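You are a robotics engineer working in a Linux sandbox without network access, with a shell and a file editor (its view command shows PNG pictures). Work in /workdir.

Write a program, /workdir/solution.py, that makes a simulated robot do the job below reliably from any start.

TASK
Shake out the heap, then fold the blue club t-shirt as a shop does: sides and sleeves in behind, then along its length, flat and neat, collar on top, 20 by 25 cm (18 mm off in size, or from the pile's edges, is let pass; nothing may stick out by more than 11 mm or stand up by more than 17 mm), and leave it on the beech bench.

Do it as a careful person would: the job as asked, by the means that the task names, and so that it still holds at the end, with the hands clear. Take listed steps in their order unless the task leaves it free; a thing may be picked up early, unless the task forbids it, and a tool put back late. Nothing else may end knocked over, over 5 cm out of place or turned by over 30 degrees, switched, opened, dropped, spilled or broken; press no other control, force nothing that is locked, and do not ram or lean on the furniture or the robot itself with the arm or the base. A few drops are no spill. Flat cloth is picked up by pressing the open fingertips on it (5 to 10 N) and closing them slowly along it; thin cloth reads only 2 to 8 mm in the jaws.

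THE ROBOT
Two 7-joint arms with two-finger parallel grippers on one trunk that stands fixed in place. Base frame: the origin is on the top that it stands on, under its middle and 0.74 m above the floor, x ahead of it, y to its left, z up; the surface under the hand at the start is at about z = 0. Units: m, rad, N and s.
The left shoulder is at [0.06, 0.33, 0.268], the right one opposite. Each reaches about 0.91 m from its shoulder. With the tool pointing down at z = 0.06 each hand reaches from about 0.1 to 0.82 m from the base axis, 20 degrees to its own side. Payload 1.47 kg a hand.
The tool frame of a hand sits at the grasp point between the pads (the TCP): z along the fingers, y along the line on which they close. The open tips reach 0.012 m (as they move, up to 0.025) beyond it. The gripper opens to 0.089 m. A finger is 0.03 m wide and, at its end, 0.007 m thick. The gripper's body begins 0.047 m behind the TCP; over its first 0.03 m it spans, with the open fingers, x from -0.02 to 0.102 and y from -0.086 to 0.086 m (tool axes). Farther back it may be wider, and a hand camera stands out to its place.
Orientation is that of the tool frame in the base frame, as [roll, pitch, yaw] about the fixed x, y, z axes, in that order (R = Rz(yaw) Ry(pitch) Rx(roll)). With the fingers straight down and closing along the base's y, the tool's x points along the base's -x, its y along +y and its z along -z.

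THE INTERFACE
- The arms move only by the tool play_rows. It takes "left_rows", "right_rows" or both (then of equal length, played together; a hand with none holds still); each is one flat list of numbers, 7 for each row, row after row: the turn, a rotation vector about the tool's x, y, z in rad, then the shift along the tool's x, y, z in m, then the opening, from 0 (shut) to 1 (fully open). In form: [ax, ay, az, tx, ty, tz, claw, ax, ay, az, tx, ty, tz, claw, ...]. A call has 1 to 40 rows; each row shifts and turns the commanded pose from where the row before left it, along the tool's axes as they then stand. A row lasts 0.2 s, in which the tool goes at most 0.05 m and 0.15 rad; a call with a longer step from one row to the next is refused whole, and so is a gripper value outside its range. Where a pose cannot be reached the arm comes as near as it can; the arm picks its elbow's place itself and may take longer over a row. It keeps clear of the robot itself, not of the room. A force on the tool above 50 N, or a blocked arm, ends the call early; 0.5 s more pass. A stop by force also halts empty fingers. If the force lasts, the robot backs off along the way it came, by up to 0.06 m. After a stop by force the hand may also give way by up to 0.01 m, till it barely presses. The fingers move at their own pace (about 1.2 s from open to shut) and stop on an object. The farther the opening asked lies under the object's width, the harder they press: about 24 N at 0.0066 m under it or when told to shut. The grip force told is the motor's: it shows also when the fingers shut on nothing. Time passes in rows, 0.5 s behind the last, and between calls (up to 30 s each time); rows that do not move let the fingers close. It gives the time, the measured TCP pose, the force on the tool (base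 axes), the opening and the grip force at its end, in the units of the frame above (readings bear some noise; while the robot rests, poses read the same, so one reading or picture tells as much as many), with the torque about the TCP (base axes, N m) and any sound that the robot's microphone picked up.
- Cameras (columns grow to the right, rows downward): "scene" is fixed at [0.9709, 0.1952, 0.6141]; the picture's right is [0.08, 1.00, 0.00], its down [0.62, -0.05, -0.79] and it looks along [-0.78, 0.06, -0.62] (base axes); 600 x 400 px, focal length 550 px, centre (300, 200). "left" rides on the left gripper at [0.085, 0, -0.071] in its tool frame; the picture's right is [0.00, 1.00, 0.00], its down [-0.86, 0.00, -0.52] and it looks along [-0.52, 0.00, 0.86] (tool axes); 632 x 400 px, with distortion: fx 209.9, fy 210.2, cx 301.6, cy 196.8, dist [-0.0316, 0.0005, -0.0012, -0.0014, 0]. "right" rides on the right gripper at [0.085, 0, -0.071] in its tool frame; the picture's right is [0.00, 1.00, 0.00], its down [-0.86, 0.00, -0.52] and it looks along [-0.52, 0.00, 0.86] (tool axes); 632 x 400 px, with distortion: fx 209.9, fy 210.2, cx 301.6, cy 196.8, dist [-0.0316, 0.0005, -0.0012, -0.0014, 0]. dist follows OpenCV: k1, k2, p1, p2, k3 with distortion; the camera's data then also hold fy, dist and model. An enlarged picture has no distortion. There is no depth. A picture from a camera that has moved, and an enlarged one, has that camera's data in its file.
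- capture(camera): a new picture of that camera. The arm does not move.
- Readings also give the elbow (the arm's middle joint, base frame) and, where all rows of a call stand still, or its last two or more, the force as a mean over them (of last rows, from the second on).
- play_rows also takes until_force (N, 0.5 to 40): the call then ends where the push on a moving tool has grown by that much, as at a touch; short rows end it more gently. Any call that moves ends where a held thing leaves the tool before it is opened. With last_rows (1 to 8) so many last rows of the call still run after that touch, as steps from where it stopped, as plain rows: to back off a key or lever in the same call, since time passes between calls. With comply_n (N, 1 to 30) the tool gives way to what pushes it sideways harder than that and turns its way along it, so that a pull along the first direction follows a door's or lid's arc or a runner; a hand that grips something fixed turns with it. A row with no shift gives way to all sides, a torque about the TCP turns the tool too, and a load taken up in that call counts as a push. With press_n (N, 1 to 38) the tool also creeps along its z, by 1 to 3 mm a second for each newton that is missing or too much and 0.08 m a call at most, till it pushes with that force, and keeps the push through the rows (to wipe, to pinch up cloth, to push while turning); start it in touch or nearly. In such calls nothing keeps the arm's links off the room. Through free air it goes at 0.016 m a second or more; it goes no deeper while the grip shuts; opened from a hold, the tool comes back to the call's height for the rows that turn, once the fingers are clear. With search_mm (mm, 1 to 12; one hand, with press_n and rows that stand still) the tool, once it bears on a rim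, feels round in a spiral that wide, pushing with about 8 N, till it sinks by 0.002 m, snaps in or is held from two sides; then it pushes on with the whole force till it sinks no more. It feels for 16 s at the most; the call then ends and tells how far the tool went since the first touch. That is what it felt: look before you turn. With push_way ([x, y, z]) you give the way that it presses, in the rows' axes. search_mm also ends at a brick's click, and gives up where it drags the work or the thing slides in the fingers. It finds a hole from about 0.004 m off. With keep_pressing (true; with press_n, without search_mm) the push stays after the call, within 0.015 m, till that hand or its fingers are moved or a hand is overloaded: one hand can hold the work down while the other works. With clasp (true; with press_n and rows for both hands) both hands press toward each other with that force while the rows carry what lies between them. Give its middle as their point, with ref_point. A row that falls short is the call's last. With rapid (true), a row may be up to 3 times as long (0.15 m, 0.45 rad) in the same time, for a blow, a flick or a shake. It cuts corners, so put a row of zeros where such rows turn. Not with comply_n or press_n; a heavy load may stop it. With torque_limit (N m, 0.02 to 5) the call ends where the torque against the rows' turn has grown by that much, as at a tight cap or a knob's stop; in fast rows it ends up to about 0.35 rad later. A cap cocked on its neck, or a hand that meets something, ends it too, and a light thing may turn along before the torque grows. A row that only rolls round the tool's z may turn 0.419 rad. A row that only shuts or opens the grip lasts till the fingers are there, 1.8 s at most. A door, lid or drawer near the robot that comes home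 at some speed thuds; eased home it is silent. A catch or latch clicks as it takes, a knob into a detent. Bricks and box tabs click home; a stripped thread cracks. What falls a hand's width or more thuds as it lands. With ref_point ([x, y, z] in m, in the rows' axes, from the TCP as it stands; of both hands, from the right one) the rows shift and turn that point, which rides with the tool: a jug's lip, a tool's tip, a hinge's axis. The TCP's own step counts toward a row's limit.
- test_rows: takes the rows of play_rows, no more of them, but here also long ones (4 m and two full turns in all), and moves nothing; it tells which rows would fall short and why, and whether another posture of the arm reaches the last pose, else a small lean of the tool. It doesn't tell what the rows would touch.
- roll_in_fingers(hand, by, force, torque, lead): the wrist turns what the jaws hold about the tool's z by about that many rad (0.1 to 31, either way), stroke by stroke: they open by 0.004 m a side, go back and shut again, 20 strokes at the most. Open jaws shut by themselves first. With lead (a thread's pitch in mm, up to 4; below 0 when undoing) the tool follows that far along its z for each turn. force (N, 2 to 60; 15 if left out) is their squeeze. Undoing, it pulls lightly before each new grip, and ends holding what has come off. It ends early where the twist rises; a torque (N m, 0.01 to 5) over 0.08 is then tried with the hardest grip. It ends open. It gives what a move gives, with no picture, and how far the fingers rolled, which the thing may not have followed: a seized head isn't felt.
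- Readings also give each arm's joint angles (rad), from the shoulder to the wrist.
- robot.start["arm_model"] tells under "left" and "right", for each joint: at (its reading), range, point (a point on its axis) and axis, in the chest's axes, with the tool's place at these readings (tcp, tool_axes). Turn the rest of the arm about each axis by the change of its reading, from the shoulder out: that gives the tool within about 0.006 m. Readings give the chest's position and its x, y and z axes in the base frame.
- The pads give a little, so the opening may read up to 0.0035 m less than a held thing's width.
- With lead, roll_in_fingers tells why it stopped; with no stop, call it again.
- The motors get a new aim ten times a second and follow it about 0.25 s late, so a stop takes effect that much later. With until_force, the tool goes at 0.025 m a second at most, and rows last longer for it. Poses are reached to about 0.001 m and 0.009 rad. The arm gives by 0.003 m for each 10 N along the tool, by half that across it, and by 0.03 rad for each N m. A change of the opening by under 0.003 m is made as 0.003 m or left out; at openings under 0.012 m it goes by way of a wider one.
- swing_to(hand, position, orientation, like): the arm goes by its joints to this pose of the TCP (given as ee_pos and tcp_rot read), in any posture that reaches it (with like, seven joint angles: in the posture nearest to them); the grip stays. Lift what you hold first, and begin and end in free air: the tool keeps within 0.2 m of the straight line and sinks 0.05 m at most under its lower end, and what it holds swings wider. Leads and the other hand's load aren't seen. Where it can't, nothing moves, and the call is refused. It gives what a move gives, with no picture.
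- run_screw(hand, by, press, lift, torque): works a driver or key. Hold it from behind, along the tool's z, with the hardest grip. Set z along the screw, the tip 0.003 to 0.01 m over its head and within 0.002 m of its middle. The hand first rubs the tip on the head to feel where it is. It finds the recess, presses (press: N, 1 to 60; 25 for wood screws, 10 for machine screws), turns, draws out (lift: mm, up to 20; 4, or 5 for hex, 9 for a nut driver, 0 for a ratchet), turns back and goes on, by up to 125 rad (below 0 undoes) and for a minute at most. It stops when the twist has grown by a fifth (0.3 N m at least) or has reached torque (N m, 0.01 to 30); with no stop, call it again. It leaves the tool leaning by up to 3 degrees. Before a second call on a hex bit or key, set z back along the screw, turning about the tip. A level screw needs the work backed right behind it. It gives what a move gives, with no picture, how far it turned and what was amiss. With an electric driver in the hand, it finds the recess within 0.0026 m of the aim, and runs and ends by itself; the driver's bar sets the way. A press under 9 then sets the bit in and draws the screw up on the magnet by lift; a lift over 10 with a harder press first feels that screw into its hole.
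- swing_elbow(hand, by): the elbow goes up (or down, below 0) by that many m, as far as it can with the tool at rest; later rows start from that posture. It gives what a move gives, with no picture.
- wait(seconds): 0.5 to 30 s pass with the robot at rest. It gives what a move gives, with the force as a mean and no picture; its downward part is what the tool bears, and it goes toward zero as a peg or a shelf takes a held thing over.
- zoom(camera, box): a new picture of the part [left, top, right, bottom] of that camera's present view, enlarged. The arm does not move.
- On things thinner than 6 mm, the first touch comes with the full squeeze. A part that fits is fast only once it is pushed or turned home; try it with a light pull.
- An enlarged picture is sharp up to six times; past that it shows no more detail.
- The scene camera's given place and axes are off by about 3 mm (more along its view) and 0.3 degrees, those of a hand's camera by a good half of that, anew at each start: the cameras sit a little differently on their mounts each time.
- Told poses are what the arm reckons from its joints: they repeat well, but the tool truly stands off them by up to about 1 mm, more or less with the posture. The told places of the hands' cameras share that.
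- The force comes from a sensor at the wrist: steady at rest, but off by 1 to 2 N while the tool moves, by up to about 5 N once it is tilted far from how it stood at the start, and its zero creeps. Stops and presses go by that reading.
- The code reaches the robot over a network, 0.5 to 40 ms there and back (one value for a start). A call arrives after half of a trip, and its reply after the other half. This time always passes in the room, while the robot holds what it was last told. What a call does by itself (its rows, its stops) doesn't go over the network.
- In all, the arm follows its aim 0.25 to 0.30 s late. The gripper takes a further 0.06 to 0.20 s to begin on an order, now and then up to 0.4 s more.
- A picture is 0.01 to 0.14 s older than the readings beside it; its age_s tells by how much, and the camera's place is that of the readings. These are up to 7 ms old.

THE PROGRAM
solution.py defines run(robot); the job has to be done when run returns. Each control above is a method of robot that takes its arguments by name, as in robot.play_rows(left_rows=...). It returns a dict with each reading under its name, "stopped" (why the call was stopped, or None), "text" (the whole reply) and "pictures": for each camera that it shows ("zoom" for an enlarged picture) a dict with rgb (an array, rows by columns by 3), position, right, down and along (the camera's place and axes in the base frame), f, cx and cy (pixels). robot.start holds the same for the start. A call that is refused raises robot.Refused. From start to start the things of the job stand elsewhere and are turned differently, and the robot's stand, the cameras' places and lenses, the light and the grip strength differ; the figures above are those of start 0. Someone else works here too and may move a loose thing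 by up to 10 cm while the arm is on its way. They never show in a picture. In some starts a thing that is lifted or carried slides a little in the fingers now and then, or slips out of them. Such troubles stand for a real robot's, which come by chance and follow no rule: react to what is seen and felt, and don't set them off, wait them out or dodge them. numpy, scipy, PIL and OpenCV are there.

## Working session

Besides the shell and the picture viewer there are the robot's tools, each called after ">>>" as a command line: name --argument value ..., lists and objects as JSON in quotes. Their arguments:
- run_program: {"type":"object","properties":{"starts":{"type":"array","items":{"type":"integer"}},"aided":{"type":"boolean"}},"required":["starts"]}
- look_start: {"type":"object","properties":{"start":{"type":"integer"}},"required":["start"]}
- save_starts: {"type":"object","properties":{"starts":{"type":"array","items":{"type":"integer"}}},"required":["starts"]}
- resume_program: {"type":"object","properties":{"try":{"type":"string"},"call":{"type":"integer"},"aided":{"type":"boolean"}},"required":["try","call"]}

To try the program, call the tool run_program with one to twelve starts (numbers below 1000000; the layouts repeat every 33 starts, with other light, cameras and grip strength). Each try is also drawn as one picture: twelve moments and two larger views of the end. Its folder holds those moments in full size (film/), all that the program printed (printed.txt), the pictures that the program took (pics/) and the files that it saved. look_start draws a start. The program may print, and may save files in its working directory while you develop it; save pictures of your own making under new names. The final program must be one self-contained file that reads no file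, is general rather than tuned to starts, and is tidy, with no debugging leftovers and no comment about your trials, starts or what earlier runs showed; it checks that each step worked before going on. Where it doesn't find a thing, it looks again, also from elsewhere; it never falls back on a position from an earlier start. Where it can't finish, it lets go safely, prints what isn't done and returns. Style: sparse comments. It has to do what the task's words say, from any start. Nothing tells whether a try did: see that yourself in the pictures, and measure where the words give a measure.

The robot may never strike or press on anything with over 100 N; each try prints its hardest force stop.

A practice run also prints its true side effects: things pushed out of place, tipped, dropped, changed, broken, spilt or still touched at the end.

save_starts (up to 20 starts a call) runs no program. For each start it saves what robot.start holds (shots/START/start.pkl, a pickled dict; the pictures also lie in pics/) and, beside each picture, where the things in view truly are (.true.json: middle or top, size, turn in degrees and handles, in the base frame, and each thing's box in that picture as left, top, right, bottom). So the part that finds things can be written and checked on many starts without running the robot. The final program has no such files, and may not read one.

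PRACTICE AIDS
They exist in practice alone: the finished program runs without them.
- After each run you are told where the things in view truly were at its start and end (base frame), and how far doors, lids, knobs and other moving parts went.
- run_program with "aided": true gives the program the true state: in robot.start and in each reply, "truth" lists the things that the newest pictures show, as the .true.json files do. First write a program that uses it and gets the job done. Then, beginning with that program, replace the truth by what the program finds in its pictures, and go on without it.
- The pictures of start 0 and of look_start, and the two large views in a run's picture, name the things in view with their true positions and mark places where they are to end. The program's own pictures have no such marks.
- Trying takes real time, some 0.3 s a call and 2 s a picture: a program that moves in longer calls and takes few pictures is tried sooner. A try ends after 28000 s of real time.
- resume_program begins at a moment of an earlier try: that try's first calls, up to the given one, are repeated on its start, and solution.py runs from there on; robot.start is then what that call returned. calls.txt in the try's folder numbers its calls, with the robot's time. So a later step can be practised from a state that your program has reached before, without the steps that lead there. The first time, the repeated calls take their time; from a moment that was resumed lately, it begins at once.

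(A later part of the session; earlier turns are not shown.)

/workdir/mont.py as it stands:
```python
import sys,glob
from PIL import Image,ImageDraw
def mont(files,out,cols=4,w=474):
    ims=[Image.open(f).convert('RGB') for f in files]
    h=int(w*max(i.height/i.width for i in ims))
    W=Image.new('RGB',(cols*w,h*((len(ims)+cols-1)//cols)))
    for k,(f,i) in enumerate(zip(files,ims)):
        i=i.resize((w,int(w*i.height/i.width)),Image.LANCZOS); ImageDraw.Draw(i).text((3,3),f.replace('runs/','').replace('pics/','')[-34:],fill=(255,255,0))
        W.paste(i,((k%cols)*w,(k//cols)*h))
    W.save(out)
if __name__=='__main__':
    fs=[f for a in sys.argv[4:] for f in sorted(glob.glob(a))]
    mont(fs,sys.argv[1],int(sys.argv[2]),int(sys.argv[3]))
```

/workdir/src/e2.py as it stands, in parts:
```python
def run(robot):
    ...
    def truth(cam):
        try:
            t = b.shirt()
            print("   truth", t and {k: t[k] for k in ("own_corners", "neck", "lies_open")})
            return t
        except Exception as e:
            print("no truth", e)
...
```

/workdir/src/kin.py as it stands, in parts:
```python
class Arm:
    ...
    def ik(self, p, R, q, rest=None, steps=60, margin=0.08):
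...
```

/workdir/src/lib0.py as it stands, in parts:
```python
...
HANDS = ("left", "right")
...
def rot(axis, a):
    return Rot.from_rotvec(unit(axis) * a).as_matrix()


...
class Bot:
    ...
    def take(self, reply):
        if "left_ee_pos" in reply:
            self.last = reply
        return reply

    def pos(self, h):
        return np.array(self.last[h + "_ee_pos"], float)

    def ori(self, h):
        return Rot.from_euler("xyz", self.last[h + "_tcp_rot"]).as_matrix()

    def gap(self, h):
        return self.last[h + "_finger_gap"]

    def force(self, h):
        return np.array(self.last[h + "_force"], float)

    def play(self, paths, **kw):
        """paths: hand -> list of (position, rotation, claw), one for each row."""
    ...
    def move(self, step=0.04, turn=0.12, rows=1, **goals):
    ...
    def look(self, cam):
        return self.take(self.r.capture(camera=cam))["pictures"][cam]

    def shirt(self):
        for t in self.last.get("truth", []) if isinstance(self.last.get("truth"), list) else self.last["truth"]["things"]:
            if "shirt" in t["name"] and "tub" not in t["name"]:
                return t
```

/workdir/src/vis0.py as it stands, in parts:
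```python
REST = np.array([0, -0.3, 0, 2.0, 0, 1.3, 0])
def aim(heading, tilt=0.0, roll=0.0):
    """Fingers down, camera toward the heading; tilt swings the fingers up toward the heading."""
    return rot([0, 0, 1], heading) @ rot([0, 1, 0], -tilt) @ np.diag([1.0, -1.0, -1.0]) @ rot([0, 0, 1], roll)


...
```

View /workdir/pics/m.png

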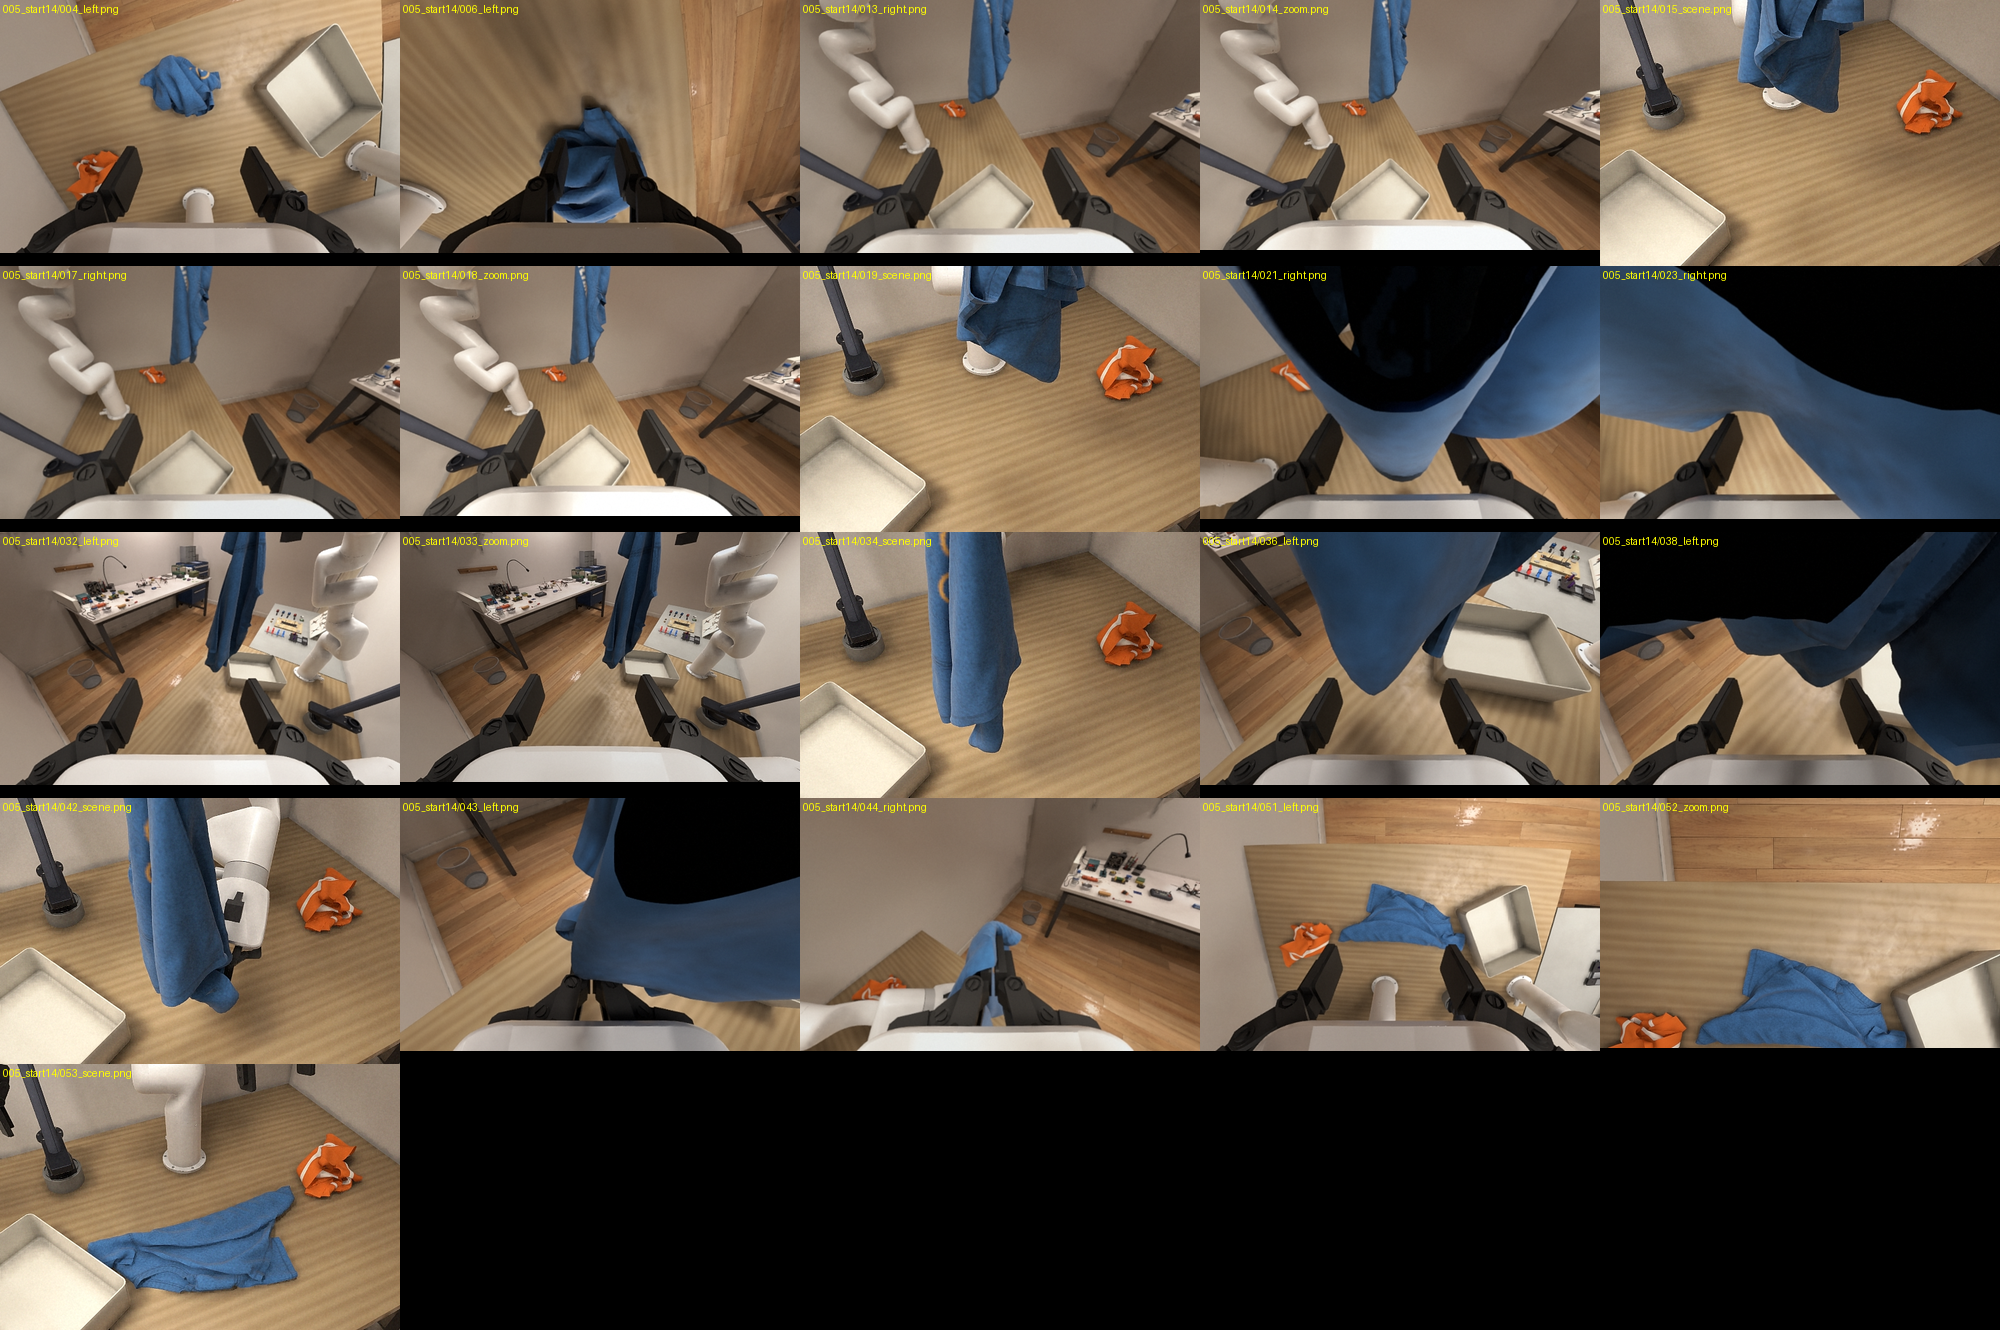

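```bash
cd /workdir; python3 mont.py pics/m.png 2 900 runs/005_start14/pics/053_scene.png runs/005_start13/pics/053_scene.png runs/005_start13/pics/042_scene.png runs/005_start9/pics/053_scene.png; grep -h truth runs/005_start{9,13,14,0}/printed.txt | cut -c1-170 | awk '!s[$0]++' | sed 's/own_corners//' | head -50
```

```text
   truth {'': [[0.453, 0.171, 0.002], [0.52, 0.22, 0.005], [0.574, 0.201, 0.001], [0.395, 0.213, 0.001]], 'neck': [0.549, 0.324, 0.009], 'lies_open': 0.17}
   truth {'': [[0.465, 0.253, 0.549], [0.533, 0.141, 0.37], [0.486, 0.194, 0.368], [0.469, 0.178, 0.776]], 'neck': [0.498, 0.258, 0.577], 'lies_open': 0.11}
   truth {'': [[0.468, 0.249, 0.544], [0.499, 0.13, 0.363], [0.461, 0.174, 0.367], [0.463, 0.184, 0.772]], 'neck': [0.49, 0.254, 0.576], 'lies_open': 0.11}
   truth {'': [[0.471, 0.251, 0.544], [0.505, 0.135, 0.363], [0.466, 0.178, 0.366], [0.463, 0.184, 0.771]], 'neck': [0.492, 0.255, 0.576], 'lies_open': 0.11}
   truth {'': [[0.47, 0.256, 0.546], [0.509, 0.135, 0.363], [0.475, 0.197, 0.366], [0.463, 0.184, 0.772]], 'neck': [0.495, 0.259, 0.577], 'lies_open': 0.11}
   truth {'': [[0.434, 0.112, 0.544], [0.511, 0.109, 0.782], [0.531, 0.116, 0.806], [0.527, 0.204, 0.316]], 'neck': [0.516, 0.061, 0.55], 'lies_open': 0.11}
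   truth {'': [[0.434, 0.11, 0.544], [0.511, 0.109, 0.783], [0.531, 0.116, 0.806], [0.529, 0.198, 0.316]], 'neck': [0.515, 0.058, 0.551], 'lies_open': 0.1}
   truth {'': [[0.434, 0.11, 0.544], [0.511, 0.109, 0.782], [0.531, 0.115, 0.806], [0.534, 0.194, 0.315]], 'neck': [0.515, 0.058, 0.55], 'lies_open': 0.1}
   truth {'': [[0.545, 0.188, 0.213], [0.543, 0.024, 0.399], [0.582, 0.023, 0.388], [0.546, 0.477, 0.399]], 'neck': [0.578, 0.276, 0.28], 'lies_open': 0.24}
   truth {'': [[0.414, 0.184, 0.002], [0.263, 0.012, 0.002], [0.292, 0.013, 0.006], [0.289, 0.522, 0.005]], 'neck': [0.372, 0.277, 0.009], 'lies_open': 0.32}
   truth {'': [[0.466, 0.164, 0.002], [0.524, 0.224, 0.005], [0.58, 0.214, 0.001], [0.402, 0.196, 0.001]], 'neck': [0.535, 0.332, 0.009], 'lies_open': 0.18}
   truth {'': [[0.419, 0.225, 0.556], [0.545, 0.162, 0.378], [0.464, 0.181, 0.374], [0.466, 0.175, 0.788]], 'neck': [0.482, 0.249, 0.58], 'lies_open': 0.11}
   truth {'': [[0.406, 0.209, 0.554], [0.529, 0.152, 0.374], [0.451, 0.164, 0.375], [0.465, 0.175, 0.788]], 'neck': [0.473, 0.252, 0.58], 'lies_open': 0.11}
   truth {'': [[0.407, 0.209, 0.553], [0.531, 0.156, 0.374], [0.456, 0.168, 0.373], [0.465, 0.175, 0.788]], 'neck': [0.472, 0.249, 0.579], 'lies_open': 0.11}
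   truth {'': [[0.411, 0.215, 0.553], [0.534, 0.171, 0.374], [0.455, 0.176, 0.373], [0.465, 0.175, 0.788]], 'neck': [0.473, 0.252, 0.58], 'lies_open': 0.1}
   truth {'': [[0.523, 0.117, 0.331], [0.43, 0.15, 0.522], [0.51, 0.108, 0.777], [0.463, 0.131, 0.351]], 'neck': [0.484, 0.063, 0.587], 'lies_open': 0.09}
   truth {'': [[0.521, 0.118, 0.331], [0.429, 0.152, 0.522], [0.509, 0.108, 0.777], [0.461, 0.133, 0.351]], 'neck': [0.484, 0.065, 0.586], 'lies_open': 0.09}
   truth {'': [[0.555, 0.082, 0.335], [0.44, 0.135, 0.518], [0.509, 0.108, 0.777], [0.504, 0.075, 0.362]], 'neck': [0.486, 0.056, 0.588], 'lies_open': 0.09}
   truth {'': [[0.572, 0.454, 0.38], [0.61, 0.248, 0.179], [0.541, 0.038, 0.398], [0.572, 0.46, 0.431]], 'neck': [0.551, 0.239, 0.297], 'lies_open': 0.22}
   truth {'': [[0.281, 0.469, 0.001], [0.502, 0.244, 0.007], [0.322, -0.008, 0.014], [0.243, 0.476, 0.012]], 'neck': [0.32, 0.237, 0.002], 'lies_open': 0.45}
   truth {'': [[0.482, 0.33, 0.002], [0.464, 0.249, 0.005], [0.412, 0.227, 0.001], [0.553, 0.338, 0.001]], 'neck': [0.513, 0.152, 0.009], 'lies_open': 0.17}
   truth {'': [[0.545, 0.202, 0.5], [0.394, 0.185, 0.319], [0.477, 0.215, 0.315], [0.482, 0.219, 0.777]], 'neck': [0.515, 0.171, 0.526], 'lies_open': 0.11}
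   truth {'': [[0.537, 0.191, 0.498], [0.397, 0.221, 0.318], [0.484, 0.226, 0.315], [0.483, 0.221, 0.778]], 'neck': [0.51, 0.171, 0.524], 'lies_open': 0.1}
   truth {'': [[0.538, 0.188, 0.498], [0.405, 0.22, 0.316], [0.484, 0.223, 0.313], [0.484, 0.221, 0.777]], 'neck': [0.512, 0.168, 0.524], 'lies_open': 0.11}
   truth {'': [[0.548, 0.186, 0.502], [0.426, 0.282, 0.323], [0.503, 0.241, 0.317], [0.485, 0.221, 0.778]], 'neck': [0.525, 0.163, 0.527], 'lies_open': 0.1}
   truth {'': [[0.51, 0.114, 0.152], [0.496, 0.188, 0.325], [0.499, 0.114, 0.671], [0.463, 0.076, 0.216]], 'neck': [0.414, 0.139, 0.483], 'lies_open': 0.09}
   truth {'': [[0.506, 0.116, 0.151], [0.496, 0.189, 0.325], [0.499, 0.114, 0.671], [0.46, 0.077, 0.216]], 'neck': [0.414, 0.14, 0.483], 'lies_open': 0.08}
   truth {'': [[0.532, 0.075, 0.154], [0.513, 0.147, 0.32], [0.499, 0.114, 0.671], [0.461, 0.051, 0.218]], 'neck': [0.429, 0.145, 0.481], 'lies_open': 0.09}
   truth {'': [[0.527, 0.167, 0.204], [0.539, 0.179, 0.295], [0.505, 0.103, 0.641], [0.458, 0.099, 0.186]], 'neck': [0.407, 0.127, 0.46], 'lies_open': 0.08}
   truth {'': [[0.301, 0.508, 0.002], [0.484, 0.319, 0.006], [0.313, -0.017, 0.003], [0.532, 0.367, 0.008]], 'neck': [0.43, 0.108, 0.002], 'lies_open': 0.47}
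   truth {'': [[0.579, 0.253, 0.002], [0.505, 0.238, 0.001], [0.408, 0.292, 0.001], [0.54, 0.32, 0.001]], 'neck': [0.433, 0.324, 0.003], 'lies_open': 0.18}
   truth {'': [[0.547, 0.195, 0.348], [0.458, 0.242, 0.422], [0.482, 0.189, 0.788], [0.444, 0.216, 0.569]], 'neck': [0.478, 0.213, 0.801], 'lies_open': 0.08}
   truth {'': [[0.523, 0.181, 0.34], [0.496, 0.216, 0.416], [0.482, 0.19, 0.789], [0.453, 0.183, 0.536]], 'neck': [0.477, 0.212, 0.799], 'lies_open': 0.08}
   truth {'': [[0.523, 0.183, 0.34], [0.496, 0.217, 0.416], [0.482, 0.19, 0.789], [0.454, 0.183, 0.535]], 'neck': [0.477, 0.212, 0.799], 'lies_open': 0.08}
   truth {'': [[0.523, 0.198, 0.34], [0.497, 0.23, 0.417], [0.482, 0.19, 0.788], [0.455, 0.188, 0.534]], 'neck': [0.476, 0.212, 0.799], 'lies_open': 0.07}
   truth {'': [[0.522, 0.115, 0.789], [0.515, 0.041, 0.679], [0.426, 0.126, 0.358], [0.548, 0.155, 0.488]], 'neck': [0.525, 0.128, 0.378], 'lies_open': 0.1}
   truth {'': [[0.522, 0.116, 0.789], [0.514, 0.042, 0.679], [0.427, 0.123, 0.358], [0.547, 0.159, 0.488]], 'neck': [0.524, 0.131, 0.378], 'lies_open': 0.1}
   truth {'': [[0.522, 0.116, 0.789], [0.515, 0.042, 0.679], [0.428, 0.124, 0.357], [0.549, 0.158, 0.488]], 'neck': [0.525, 0.131, 0.378], 'lies_open': 0.1}
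   truth {'': [[0.556, 0.032, 0.392], [0.544, -0.017, 0.284], [0.482, 0.103, 0.001], [0.626, 0.036, 0.073]], 'neck': [0.545, 0.051, 0.002], 'lies_open': 0.1}
   truth {'': [[0.265, 0.001, 0.013], [0.42, 0.02, 0.012], [0.478, 0.1, 0.001], [0.609, 0.068, 0.036]], 'neck': [0.545, 0.051, 0.001], 'lies_open': 0.27}
```

View /workdir/pics/m.png

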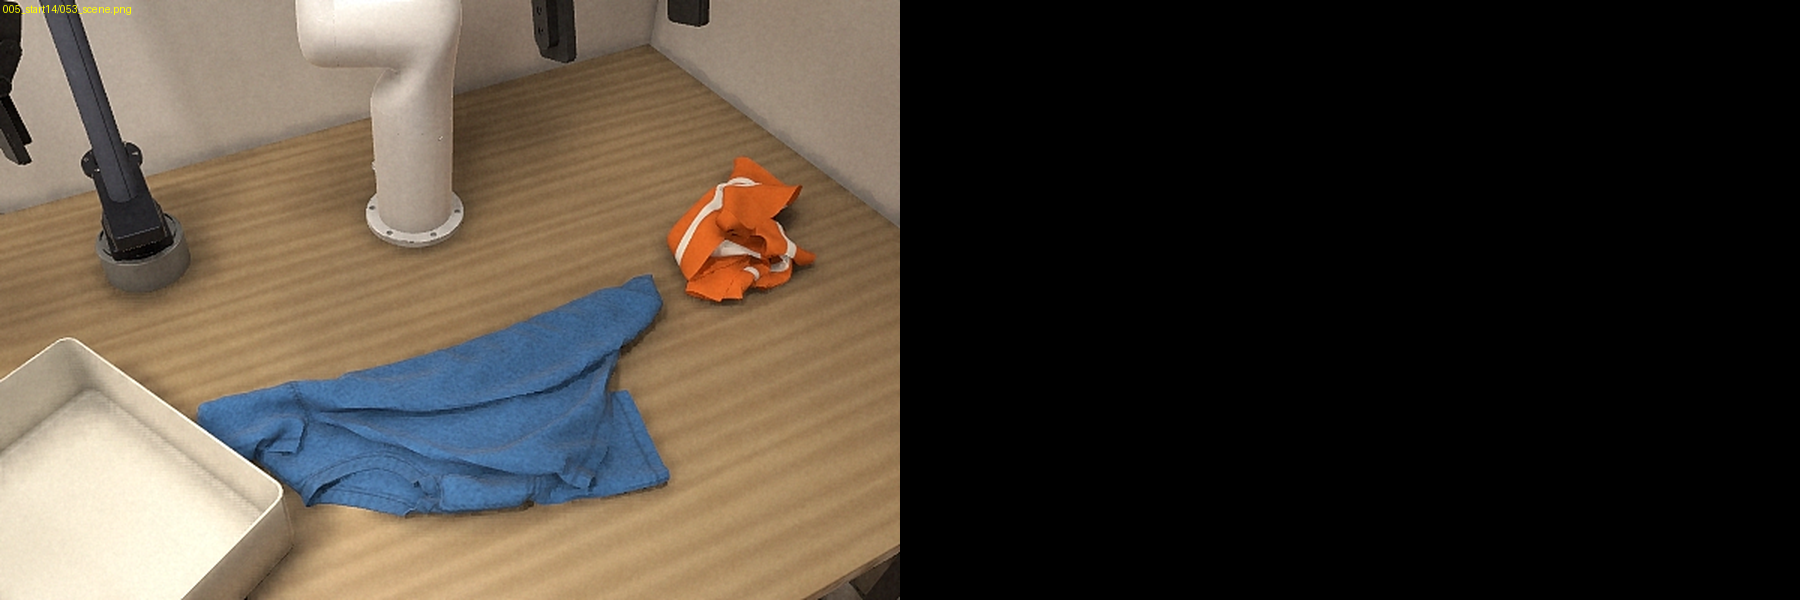

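```bash
cd /workdir; ls runs/005_start13/pics/*.png | xargs -n1 basename | tr '\n' ' '; ls runs/005_start9/pics/*.png | xargs -n1 basename | tr '\n' ' '; python3 mont.py pics/m.png 2 800 $(ls runs/005_start13/pics/*scene.png | tail -2) $(ls runs/005_start9/pics/*scene.png | tail -2); cat runs/005_start14/calls.txt | head -12; grep -h '!!' runs/005_start0/printed.txt | sort | uniq
```

```text
000_left.png 000_right.png 000_scene.png 004_left.png 006_left.png 012_right.png 013_zoom.png 014_scene.png 016_right.png 017_zoom.png 018_scene.png 020_right.png 022_right.png 030_left.png 031_zoom.png 032_scene.png 034_left.png 036_left.png 040_scene.png 041_left.png 042_right.png 048_left.png 049_zoom.png 050_scene.png 000_left.png 000_right.png 000_scene.png 004_left.png 006_left.png 012_right.png 013_zoom.png 014_scene.png 016_right.png 017_zoom.png 018_scene.png 020_right.png 022_right.png 030_left.png 031_zoom.png 032_scene.png 034_left.png 036_left.png 040_scene.png 041_left.png 042_right.png 048_left.png 049_zoom.png 050_scene.png 1 3.9 s swing_to
2 6.0 s swing_to
3 6.0 s capture
4 9.3 s play_rows
5 9.3 s capture
6 10.3 s play_rows
7 11.5 s play_rows
8 19.1 s play_rows
9 23.2 s play_rows
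10 23.2 s capture
11 23.2 s zoom
12 23.3 s capture
   !! stopped in row 4 (left hand): the arm was blocked (upper arm on something outside); the commanded pose is now the measured one
   !! stops so far: 1
   !! stops so far: 2
```

View /workdir/pics/m.png

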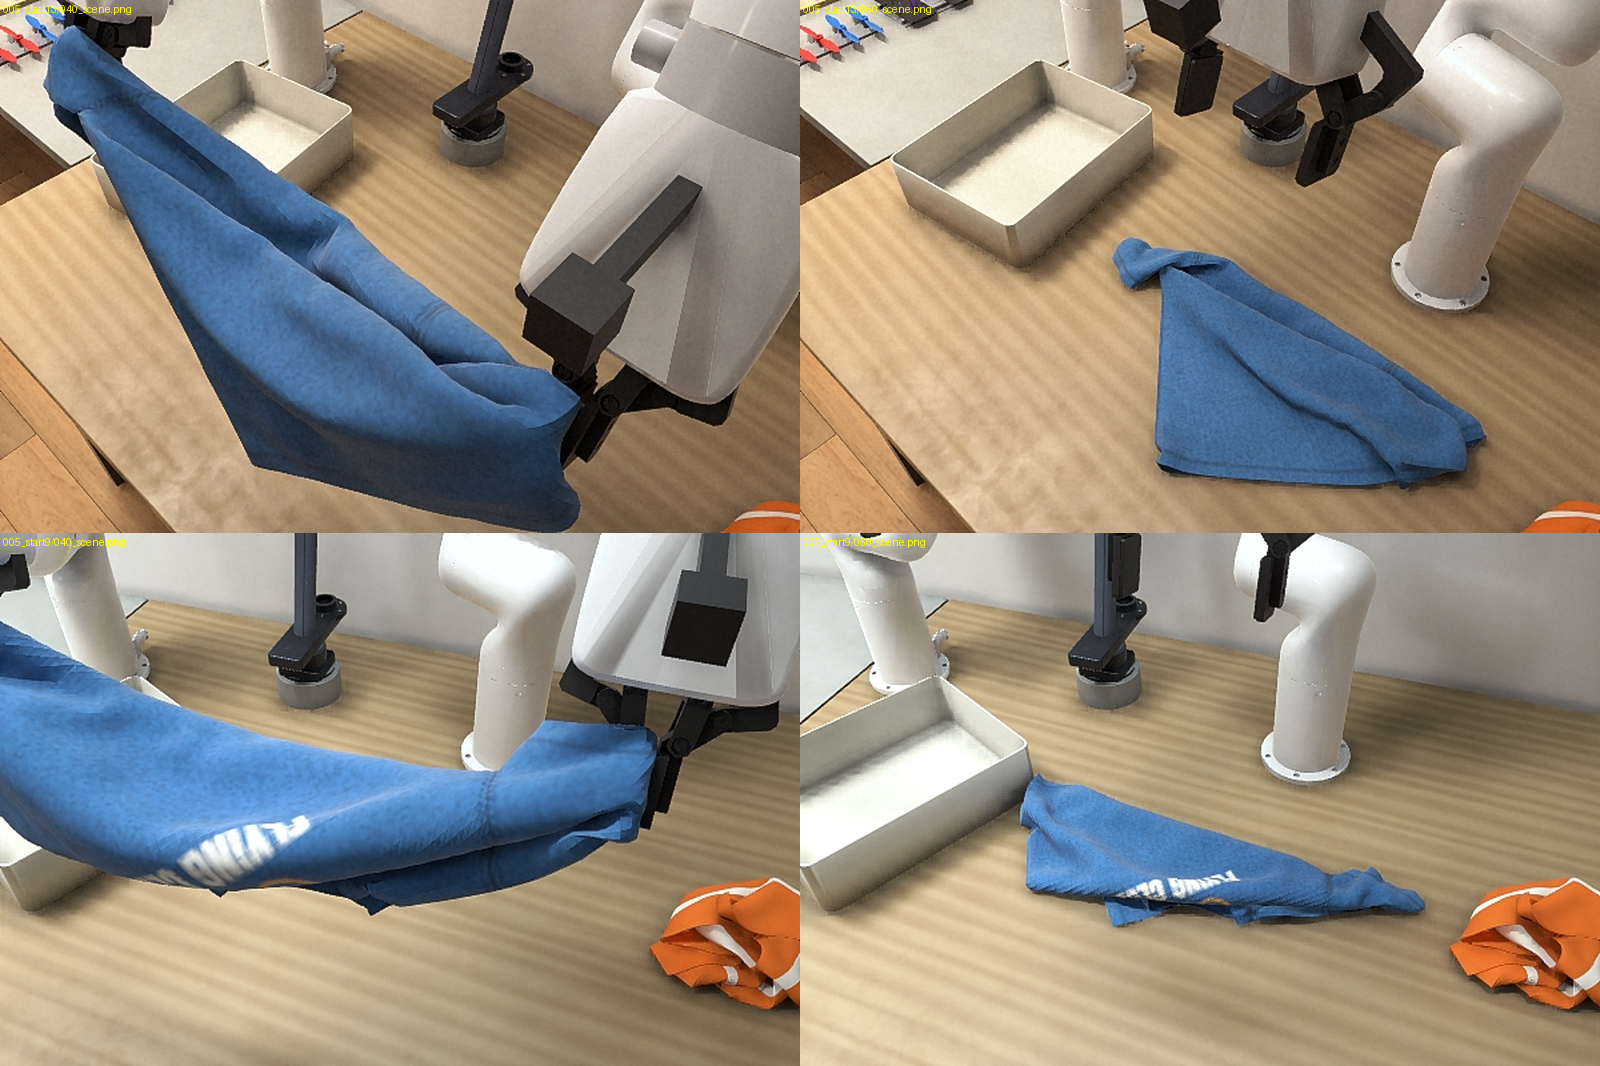

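```bash
cd /workdir
cat > src/e3.py <<'E'

def run(robot):
    b = Bot(robot)
    A = {h: Arm(robot.start["arm_model"][h], np.array(robot.start["chest position"])) for h in HANDS}
    t0 = time.time()
    log = open("log.txt", "w")
    def say(s):
        print(f"[{time.time()-t0:.0f}s, {b.last['clock']}]", s, np.round(b.pos('left'),4), b.gap('left'), b.force('left'), np.round(b.pos('right'),4), b.gap('right'), b.force('right'), b.last['left_joint angles'], b.last['right_joint angles'], file=log, flush=True)
        for l in b.last["text"].split("\n"):
            if "reach" in l or "stop" in l: print("   !!", l, file=log)
    def swing(h, p, R):
        q, e = A[h].ik(np.array(p), R, REST, REST)
        try:
            b.take(robot.swing_to(hand=h, position=[float(x) for x in p], orientation=Rot.from_matrix(R).as_euler("xyz").tolist(), like=q.tolist()))
        except robot.Refused as ex:
            print("refused", ex, file=log)
    c = np.array(b.shirt()["centre"])
    b.move(left=([0.33, 0.27, 0.45], aim(np.pi / 2 + 0.8)), right=([0.33, -0.27, 0.45], aim(-np.pi / 2 - 0.8))); say("up")
    b.move(left=([0.33, 0.27, 0.5], aim(0, 0.3)), right=([0.33, -0.27, 0.5], aim(0, 0.3)), rapid=True, turn=0.3); say("survey")
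    b.look("left"); b.look("right")
    b.move(left=([0.25, 0.15, 0.5], aim(0, 0.2)), right=([0.25, -0.15, 0.5], aim(0, 0.2))); say("survey2")
    b.look("left"); b.look("right")
    pickle.dump(b.last["truth"], open("truth.pkl", "wb"))
    if c[0] < 0.4:
        return
    t = time.time()
    r = robot.test_rows(left_rows=[0, 0, 0, 0.6, 0, 0, 1, 0, 0, 0, -0.6, 0, 0, 1])
    print(time.time() - t, {k: v for k, v in r.items()}, file=log)
    pl, pr = [0.27, 0.42], [0.24, 0.10]
    Rl, Rr = aim(1.3), aim(1.3)
    for claw in (1.0, 0.7, 0.5, 0.3, 0.0):
        b.move(left=([*pl, 0.035], Rl, claw), right=([*pr, 0.035], Rr, claw)); say(f"over {claw}")
        b.move(left=(None, None, claw), right=(None, None, claw), rows=4, press_n=7); say("pressed")
        b.move(left=(None, None, claw), right=(None, None, claw), rows=3, press_n=7); say("pressed")
    for variant in range(4):
        b.move(left=([*pl, 0.028], Rl, 0.5), right=([*pr, 0.028], Rr, 0.5), rows=5); say(f"variant {variant}")
        P = {h: b.pos(h) for h in HANDS}
        if variant == 0:
            path = {h: [(P[h], b.ori(h), c) for c in (0.5, 0.5, 0.5, 0.0)] for h in HANDS}
        else:
            cs = [0.5] * 3 + list(np.linspace(0.5, 0, (0, 6, 11, 16)[variant])[1:]) + [0, 0]
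            path = {h: [(P[h] + 0.0003 * (i + 1) * b.ori(h)[:, 0], b.ori(h), c) for i, c in enumerate(cs)] for h in HANDS}
        b.play(path, press_n=7); say("closed")
    b.move(left=([0.3, 0.4, 0.3], Rl, 0.5), right=([0.3, 0.05, 0.3], Rr, 0.5)); say("lift")
    def lean(h, p, yaw, t):
        d = np.array(p[:2]) - [0.06, 0.33 if h == "left" else -0.33]
        return rot([d[1], -d[0], 0], t) @ aim(yaw)
    for L, Rt, yl, yr, tl, tr in (([0.31, 0.45, 0.45], [0.58, 0.30, 0.45], 2.6, -0.5, 0.0, 1.0), ([0.27, 0.33, 0.25], [0.55, 0.2, 0.25], 2.8, -0.35, 0.0, 0.5), ([0.19, 0.16, 0.15], [0.49, 0.05, 0.15], 2.8, -0.35, 0.0, 0.0), ([0.33, 0.27, 0.5], [0.33, -0.27, 0.5], 0, 0, 0.3, 0.3)):
        b.move(left=(L, lean("left", L, yl, tl)), right=(Rt, lean("right", Rt, yr, tr))); say("path")
        print(b.last["left_elbow"], b.last["right_elbow"], file=log)
E
cat src/lib0.py src/kin.py src/vis0.py src/e3.py > solution.py; python3 -m py_compile solution.py
```

```text
(no output)
```

>>> run_program --starts '[0,14,28,1,8,29,31,2,3,10,19,32]' --aided true

```text
start 0: the program ran to its end; ended at 44 s after 36 calls; force stops 1, the hardest at 206 N; side effects: none; picture: runs/006_start0/film.png
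truly, at the start (base frame, m): beech bench top [0.248, 0.235, 0.0], turned -90.0 degrees; blue club t-shirt middle [0.516, 0.24, 0.032], its own corners (two of the hem, then the upper outer ends) [[0.579, 0.253, 0.002], [0.505, 0.238, 0.001], [0.408, 0.292, 0.001], [0.54, 0.32, 0.001]], the middle of its top edge [0.433, 0.324, 0.003], 18% lying open; landing pad middle [0.293, 0.663, 0.024], its own corners [[0.285, 0.669, 0.001], [0.367, 0.575, 0.01], [0.304, 0.612, 0.09], [0.189, 0.777, 0.001]], 19% lying open; shirt tub middle [0.375, -0.159, 0.043], turned -25.0 degrees
truly, at the end (base frame, m): beech bench top [0.248, 0.235, 0.0], turned -90.0 degrees; blue club t-shirt middle [0.516, 0.24, 0.032], its own corners (two of the hem, then the upper outer ends) [[0.579, 0.253, 0.002], [0.505, 0.238, 0.001], [0.408, 0.292, 0.001], [0.54, 0.32, 0.001]], the middle of its top edge [0.433, 0.324, 0.003], 18% lying open; shirt tub middle [0.432, -0.185, 0.043], turned -42.0 degrees; landing pad middle [0.293, 0.663, 0.024], its own corners [[0.285, 0.669, 0.001], [0.367, 0.575, 0.01], [0.304, 0.612, 0.09], [0.189, 0.777, 0.001]], 19% lying open
stopped: stopped in row 2 (right hand): the force on the tool passed its limit at 206 N (the readings are from after the stop); the commanded pose is now the measured one
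stopped: stopped in row 1 (right hand): the arm was blocked; the commanded pose is now the measured one
stopped: stopped in row 1 (right hand): the arm was blocked; the commanded pose is now the measured one
stopped: stopped in row 1 (right hand): the arm was blocked; the commanded pose is now the measured one
stopped: stopped in row 1 (right hand): the arm was blocked; the commanded pose is now the measured one
stopped: stopped in row 1 (right hand): the arm was blocked; the commanded pose is now the measured one
stopped: stopped in row 1 (right hand): the arm was blocked (forearm on something outside); the commanded pose is now the measured one
stopped: stopped in row 1 (right hand): the arm was blocked; the commanded pose is now the measured one
stopped: stopped in row 1 (right hand): the arm was blocked; the commanded pose is now the measured one

start 14: the program ran to its end; ended at 52 s after 36 calls; force stops 6, the hardest at 640 N; side effects: racer prop was pushed out of place; racer prop was pushed out of place; pressed on grey bench with the arm or base; picture: runs/006_start14/film.png
truly, at the start (base frame, m): beech bench top [0.248, 0.235, 0.0], turned -90.0 degrees; blue club t-shirt middle [0.495, 0.251, 0.03], its own corners (two of the hem, then the upper outer ends) [[0.482, 0.33, 0.002], [0.464, 0.249, 0.005], [0.412, 0.227, 0.001], [0.553, 0.338, 0.001]], the middle of its top edge [0.513, 0.152, 0.009], 17% lying open; shirt tub middle [0.352, -0.127, 0.043], turned 27.0 degrees; landing pad middle [0.293, 0.663, 0.024], its own corners [[0.284, 0.669, 0.001], [0.367, 0.575, 0.01], [0.304, 0.612, 0.09], [0.189, 0.777, 0.001]], 19% lying open
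truly, at the end (base frame, m): beech bench top [0.248, 0.235, 0.0], turned -90.0 degrees; blue club t-shirt middle [0.495, 0.251, 0.03], its own corners (two of the hem, then the upper outer ends) [[0.482, 0.33, 0.002], [0.464, 0.249, 0.005], [0.412, 0.227, 0.001], [0.553, 0.338, 0.001]], the middle of its top edge [0.513, 0.152, 0.009], 17% lying open; shirt tub middle [0.412, -0.311, 0.093], turned -48.0 degrees; landing pad middle [0.293, 0.663, 0.024], its own corners [[0.284, 0.669, 0.001], [0.367, 0.575, 0.01], [0.304, 0.612, 0.09], [0.189, 0.777, 0.001]], 19% lying open; red racing propeller middle [0.383, -0.751, 0.021], turned -119.0 degrees; propeller stand middle [0.317, -0.754, 0.011], turned 93.0 degrees
stopped: stopped in row 2 (right hand): the force on the tool passed its limit at 201 N (the readings are from after the stop); the commanded pose is now the measured one
stopped: stopped in row 1 (right hand): the force on the tool passed its limit at 199 N (the readings are from after the stop); the commanded pose is now the measured one
stopped: stopped in row 1 (right hand): the arm was blocked; the commanded pose is now the measured one
stopped: stopped in row 1 (right hand): the force on the tool passed its limit at 297 N (the readings are from after the stop); the commanded pose is now the measured one
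stopped: stopped in row 1 (right hand): the force on the tool passed its limit at 326 N (the readings are from after the stop); the commanded pose is now the measured one
stopped: stopped in row 1 (right hand): the force on the tool passed its limit at 460 N (the readings are from after the stop); the commanded pose is now the measured one
stopped: stopped in row 1 (right hand): the force on the tool passed its limit at 640 N (the readings are from after the stop); the commanded pose is now the measured one
stopped: stopped in row 1 (right hand): the arm was blocked; the commanded pose is now the measured one
stopped: stopped in row 1 (right hand): the arm was blocked (arm near the robot's body); the commanded pose is now the measured one

start 28: the program ran to its end; ended at 47 s after 36 calls; force stops 6, the hardest at 526 N; side effects: none; picture: runs/006_start28/film.png
truly, at the start (base frame, m): beech bench top [0.248, 0.235, 0.0], turned -90.0 degrees; blue club t-shirt middle [0.479, 0.242, 0.032], its own corners (two of the hem, then the upper outer ends) [[0.429, 0.202, 0.002], [0.488, 0.248, 0.001], [0.599, 0.242, 0.001], [0.494, 0.159, 0.001]], the middle of its top edge [0.591, 0.202, 0.003], 18% lying open; shirt tub middle [0.392, -0.108, 0.043], turned 8.0 degrees; landing pad middle [0.293, 0.663, 0.024], its own corners [[0.285, 0.669, 0.001], [0.367, 0.575, 0.01], [0.304, 0.612, 0.09], [0.189, 0.777, 0.001]], 19% lying open
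truly, at the end (base frame, m): beech bench top [0.248, 0.235, 0.0], turned -90.0 degrees; blue club t-shirt middle [0.479, 0.242, 0.032], its own corners (two of the hem, then the upper outer ends) [[0.429, 0.202, 0.002], [0.488, 0.248, 0.001], [0.599, 0.242, 0.001], [0.494, 0.159, 0.001]], the middle of its top edge [0.591, 0.202, 0.003], 18% lying open; landing pad middle [0.293, 0.663, 0.024], its own corners [[0.285, 0.669, 0.001], [0.367, 0.575, 0.01], [0.304, 0.612, 0.09], [0.189, 0.777, 0.001]], 19% lying open; shirt tub middle [0.276, -0.105, 0.043], turned -7.0 degrees
stopped: stopped in row 10 (right hand): the force on the tool passed its limit at 210 N (the readings are from after the stop); the commanded pose is now the measured one
stopped: stopped in row 1 (right hand): the arm was blocked; the commanded pose is now the measured one
stopped: stopped in row 1 (right hand): the arm was blocked; the commanded pose is now the measured one
stopped: stopped in row 1 (right hand): the arm was blocked; the commanded pose is now the measured one
stopped: stopped in row 1 (right hand): the force on the tool passed its limit at 236 N (the readings are from after the stop); the commanded pose is now the measured one
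stopped: stopped in row 1 (right hand): the arm was blocked; the commanded pose is now the measured one
stopped: stopped in row 1 (right hand): the force on the tool passed its limit at 526 N (the readings are from after the stop); the commanded pose is now the measured one
stopped: stopped in row 1 (right hand): the force on the tool passed its limit at 146 N (the readings are from after the stop); the commanded pose is now the measured one
stopped: stopped in row 1 (right hand): the force on the tool passed its limit at 149 N (the readings are from after the stop); the commanded pose is now the measured one
stopped: stopped in row 1 (right hand): the force on the tool passed its limit at 148 N (the readings are from after the stop); the commanded pose is now the measured one

start 1: the program ran to its end; ended at 5 s after 7 calls; force stops 0; side effects: none; picture: runs/006_start1/film.png
truly, at the start (base frame, m): beech bench top [0.352, -0.135, 0.0], turned 90.0 degrees; blue club t-shirt middle [0.108, -0.142, 0.03], its own corners (two of the hem, then the upper outer ends) [[0.186, -0.126, 0.002], [0.105, -0.111, 0.005], [0.08, -0.06, 0.001], [0.197, -0.197, 0.001]], the middle of its top edge [0.009, -0.164, 0.009], 17% lying open; landing pad middle [0.307, -0.563, 0.024], its own corners [[0.316, -0.569, 0.001], [0.233, -0.475, 0.01], [0.296, -0.512, 0.09], [0.411, -0.677, 0.001]], 19% lying open; shirt tub middle [0.368, 0.315, 0.043], turned -163.0 degrees
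truly, at the end (base frame, m): beech bench top [0.352, -0.135, 0.0], turned 90.0 degrees; blue club t-shirt middle [0.108, -0.142, 0.03], its own corners (two of the hem, then the upper outer ends) [[0.186, -0.126, 0.002], [0.105, -0.111, 0.005], [0.08, -0.06, 0.001], [0.197, -0.197, 0.001]], the middle of its top edge [0.009, -0.164, 0.009], 17% lying open; shirt tub middle [0.368, 0.315, 0.043], turned -163.0 degrees

start 8: the program ran to its end; ended at 5 s after 7 calls; force stops 0; side effects: none; picture: runs/006_start8/film.png
truly, at the start (base frame, m): beech bench top [0.352, -0.135, 0.0], turned 90.0 degrees; blue club t-shirt middle [0.101, -0.138, 0.03], its own corners (two of the hem, then the upper outer ends) [[0.116, -0.06, 0.002], [0.072, -0.13, 0.005], [0.015, -0.132, 0.001], [0.186, -0.077, 0.001]], the middle of its top edge [0.084, -0.238, 0.009], 18% lying open; landing pad middle [0.308, -0.563, 0.024], its own corners [[0.316, -0.569, 0.001], [0.233, -0.475, 0.01], [0.296, -0.512, 0.09], [0.411, -0.677, 0.001]], 19% lying open; shirt tub middle [0.325, 0.221, 0.043], turned 152.0 degrees
truly, at the end (base frame, m): beech bench top [0.352, -0.135, 0.0], turned 90.0 degrees; blue club t-shirt middle [0.101, -0.138, 0.03], its own corners (two of the hem, then the upper outer ends) [[0.116, -0.06, 0.002], [0.072, -0.13, 0.005], [0.015, -0.132, 0.001], [0.186, -0.077, 0.001]], the middle of its top edge [0.084, -0.238, 0.009], 18% lying open; shirt tub middle [0.325, 0.221, 0.043], turned 152.0 degrees

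start 29: the program ran to its end; ended at 5 s after 7 calls; force stops 0; side effects: none; picture: runs/006_start29/film.png
truly, at the start (base frame, m): beech bench top [0.352, -0.135, 0.0], turned 90.0 degrees; blue club t-shirt middle [0.121, -0.147, 0.032], its own corners (two of the hem, then the upper outer ends) [[0.181, -0.124, 0.002], [0.11, -0.151, 0.001], [0.006, -0.113, 0.001], [0.131, -0.064, 0.001]], the middle of its top edge [0.025, -0.077, 0.003], 18% lying open; landing pad middle [0.307, -0.563, 0.024], its own corners [[0.316, -0.569, 0.001], [0.233, -0.475, 0.01], [0.296, -0.512, 0.09], [0.411, -0.677, 0.001]], 19% lying open; shirt tub middle [0.427, 0.195, 0.043], turned 174.0 degrees
truly, at the end (base frame, m): beech bench top [0.352, -0.135, 0.0], turned 90.0 degrees; blue club t-shirt middle [0.121, -0.147, 0.032], its own corners (two of the hem, then the upper outer ends) [[0.181, -0.124, 0.002], [0.11, -0.151, 0.001], [0.006, -0.113, 0.001], [0.131, -0.064, 0.001]], the middle of its top edge [0.025, -0.077, 0.003], 18% lying open

start 31: the program ran to its end; ended at 5 s after 7 calls; force stops 0; side effects: none; picture: runs/006_start31/film.png
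truly, at the start (base frame, m): beech bench top [0.352, -0.135, 0.0], turned 90.0 degrees; blue club t-shirt middle [0.083, -0.143, 0.032], its own corners (two of the hem, then the upper outer ends) [[0.024, -0.169, 0.002], [0.093, -0.139, 0.001], [0.199, -0.173, 0.001], [0.076, -0.227, 0.001]], the middle of its top edge [0.182, -0.21, 0.003], 18% lying open; landing pad middle [0.308, -0.563, 0.024], its own corners [[0.316, -0.569, 0.001], [0.233, -0.475, 0.01], [0.296, -0.512, 0.09], [0.411, -0.677, 0.001]], 19% lying open; shirt tub middle [0.324, 0.215, 0.043], turned -174.0 degrees
truly, at the end (base frame, m): beech bench top [0.352, -0.135, 0.0], turned 90.0 degrees; blue club t-shirt middle [0.083, -0.143, 0.032], its own corners (two of the hem, then the upper outer ends) [[0.024, -0.169, 0.002], [0.093, -0.139, 0.001], [0.199, -0.173, 0.001], [0.076, -0.227, 0.001]], the middle of its top edge [0.182, -0.21, 0.003], 18% lying open; shirt tub middle [0.324, 0.215, 0.043], turned -174.0 degrees

start 2: the program ran to its end; ended at 4 s after 7 calls; force stops 0; side effects: none; picture: runs/006_start2/film.png
truly, at the start (base frame, m): beech bench top [0.009, -0.153, 0.0], turned -45.0 degrees; blue club t-shirt middle [0.197, 0.035, 0.032], its own corners (two of the hem, then the upper outer ends) [[0.245, 0.079, 0.002], [0.189, 0.028, 0.001], [0.078, 0.024, 0.001], [0.176, 0.116, 0.001]], the middle of its top edge [0.082, 0.065, 0.003], 18% lying open
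truly, at the end (base frame, m): beech bench top [0.009, -0.153, 0.0], turned -45.0 degrees; blue club t-shirt middle [0.197, 0.035, 0.032], its own corners (two of the hem, then the upper outer ends) [[0.245, 0.079, 0.002], [0.189, 0.028, 0.001], [0.078, 0.024, 0.001], [0.176, 0.116, 0.001]], the middle of its top edge [0.082, 0.065, 0.003], 18% lying open

start 3: the program ran to its end; ended at 4 s after 7 calls; force stops 0; side effects: none; picture: runs/006_start3/film.png
truly, at the start (base frame, m): beech bench top [0.009, -0.153, 0.0], turned -45.0 degrees; blue club t-shirt middle [0.18, 0.05, 0.032], its own corners (two of the hem, then the upper outer ends) [[0.153, 0.108, 0.002], [0.184, 0.039, 0.001], [0.153, -0.068, 0.001], [0.096, 0.054, 0.001]], the middle of its top edge [0.116, -0.051, 0.003], 18% lying open
truly, at the end (base frame, m): beech bench top [0.009, -0.153, 0.0], turned -45.0 degrees; blue club t-shirt middle [0.18, 0.05, 0.032], its own corners (two of the hem, then the upper outer ends) [[0.153, 0.108, 0.002], [0.184, 0.039, 0.001], [0.153, -0.068, 0.001], [0.096, 0.054, 0.001]], the middle of its top edge [0.116, -0.051, 0.003], 18% lying open

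start 10: the program ran to its end; ended at 4 s after 7 calls; force stops 0; side effects: none; picture: runs/006_start10/film.png
truly, at the start (base frame, m): blue club t-shirt middle [0.172, 0.031, 0.03], its own corners (two of the hem, then the upper outer ends) [[0.097, 0.058, 0.002], [0.159, 0.003, 0.005], [0.153, -0.053, 0.001], [0.125, 0.124, 0.001]], the middle of its top edge [0.268, -0.002, 0.009], 18% lying open
truly, at the end (base frame, m): beech bench top [0.009, -0.153, 0.0], turned -45.0 degrees; blue club t-shirt middle [0.172, 0.031, 0.03], its own corners (two of the hem, then the upper outer ends) [[0.097, 0.058, 0.002], [0.159, 0.003, 0.005], [0.153, -0.053, 0.001], [0.125, 0.124, 0.001]], the middle of its top edge [0.268, -0.002, 0.009], 18% lying open

start 19: the program ran to its end; ended at 5 s after 7 calls; force stops 0; side effects: none; picture: runs/006_start19/film.png
truly, at the start (base frame, m): blue club t-shirt middle [0.184, 0.035, 0.03], its own corners (two of the hem, then the upper outer ends) [[0.257, 0.068, 0.002], [0.174, 0.064, 0.005], [0.139, 0.109, 0.001], [0.283, 0.0, 0.001]], the middle of its top edge [0.092, -0.008, 0.009], 18% lying open; shirt tub middle [0.358, -0.465, 0.043], turned 63.0 degrees
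truly, at the end (base frame, m): beech bench top [0.009, -0.153, 0.0], turned -45.0 degrees; blue club t-shirt middle [0.184, 0.035, 0.03], its own corners (two of the hem, then the upper outer ends) [[0.257, 0.068, 0.002], [0.174, 0.064, 0.005], [0.139, 0.109, 0.001], [0.283, 0.0, 0.001]], the middle of its top edge [0.092, -0.008, 0.009], 18% lying open

start 32: the program ran to its end; ended at 4 s after 7 calls; force stops 0; side effects: none; picture: runs/006_start32/film.png
truly, at the start (base frame, m): beech bench top [0.009, -0.153, 0.0], turned -45.0 degrees; blue club t-shirt middle [0.173, 0.028, 0.03], its own corners (two of the hem, then the upper outer ends) [[0.093, 0.022, 0.002], [0.172, -0.003, 0.005], [0.19, -0.057, 0.001], [0.091, 0.094, 0.001]], the middle of its top edge [0.273, 0.037, 0.009], 18% lying open
truly, at the end (base frame, m): beech bench top [0.009, -0.153, 0.0], turned -45.0 degrees; blue club t-shirt middle [0.173, 0.028, 0.03], its own corners (two of the hem, then the upper outer ends) [[0.093, 0.022, 0.002], [0.172, -0.003, 0.005], [0.19, -0.057, 0.001], [0.091, 0.094, 0.001]], the middle of its top edge [0.273, 0.037, 0.009], 18% lying open
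```

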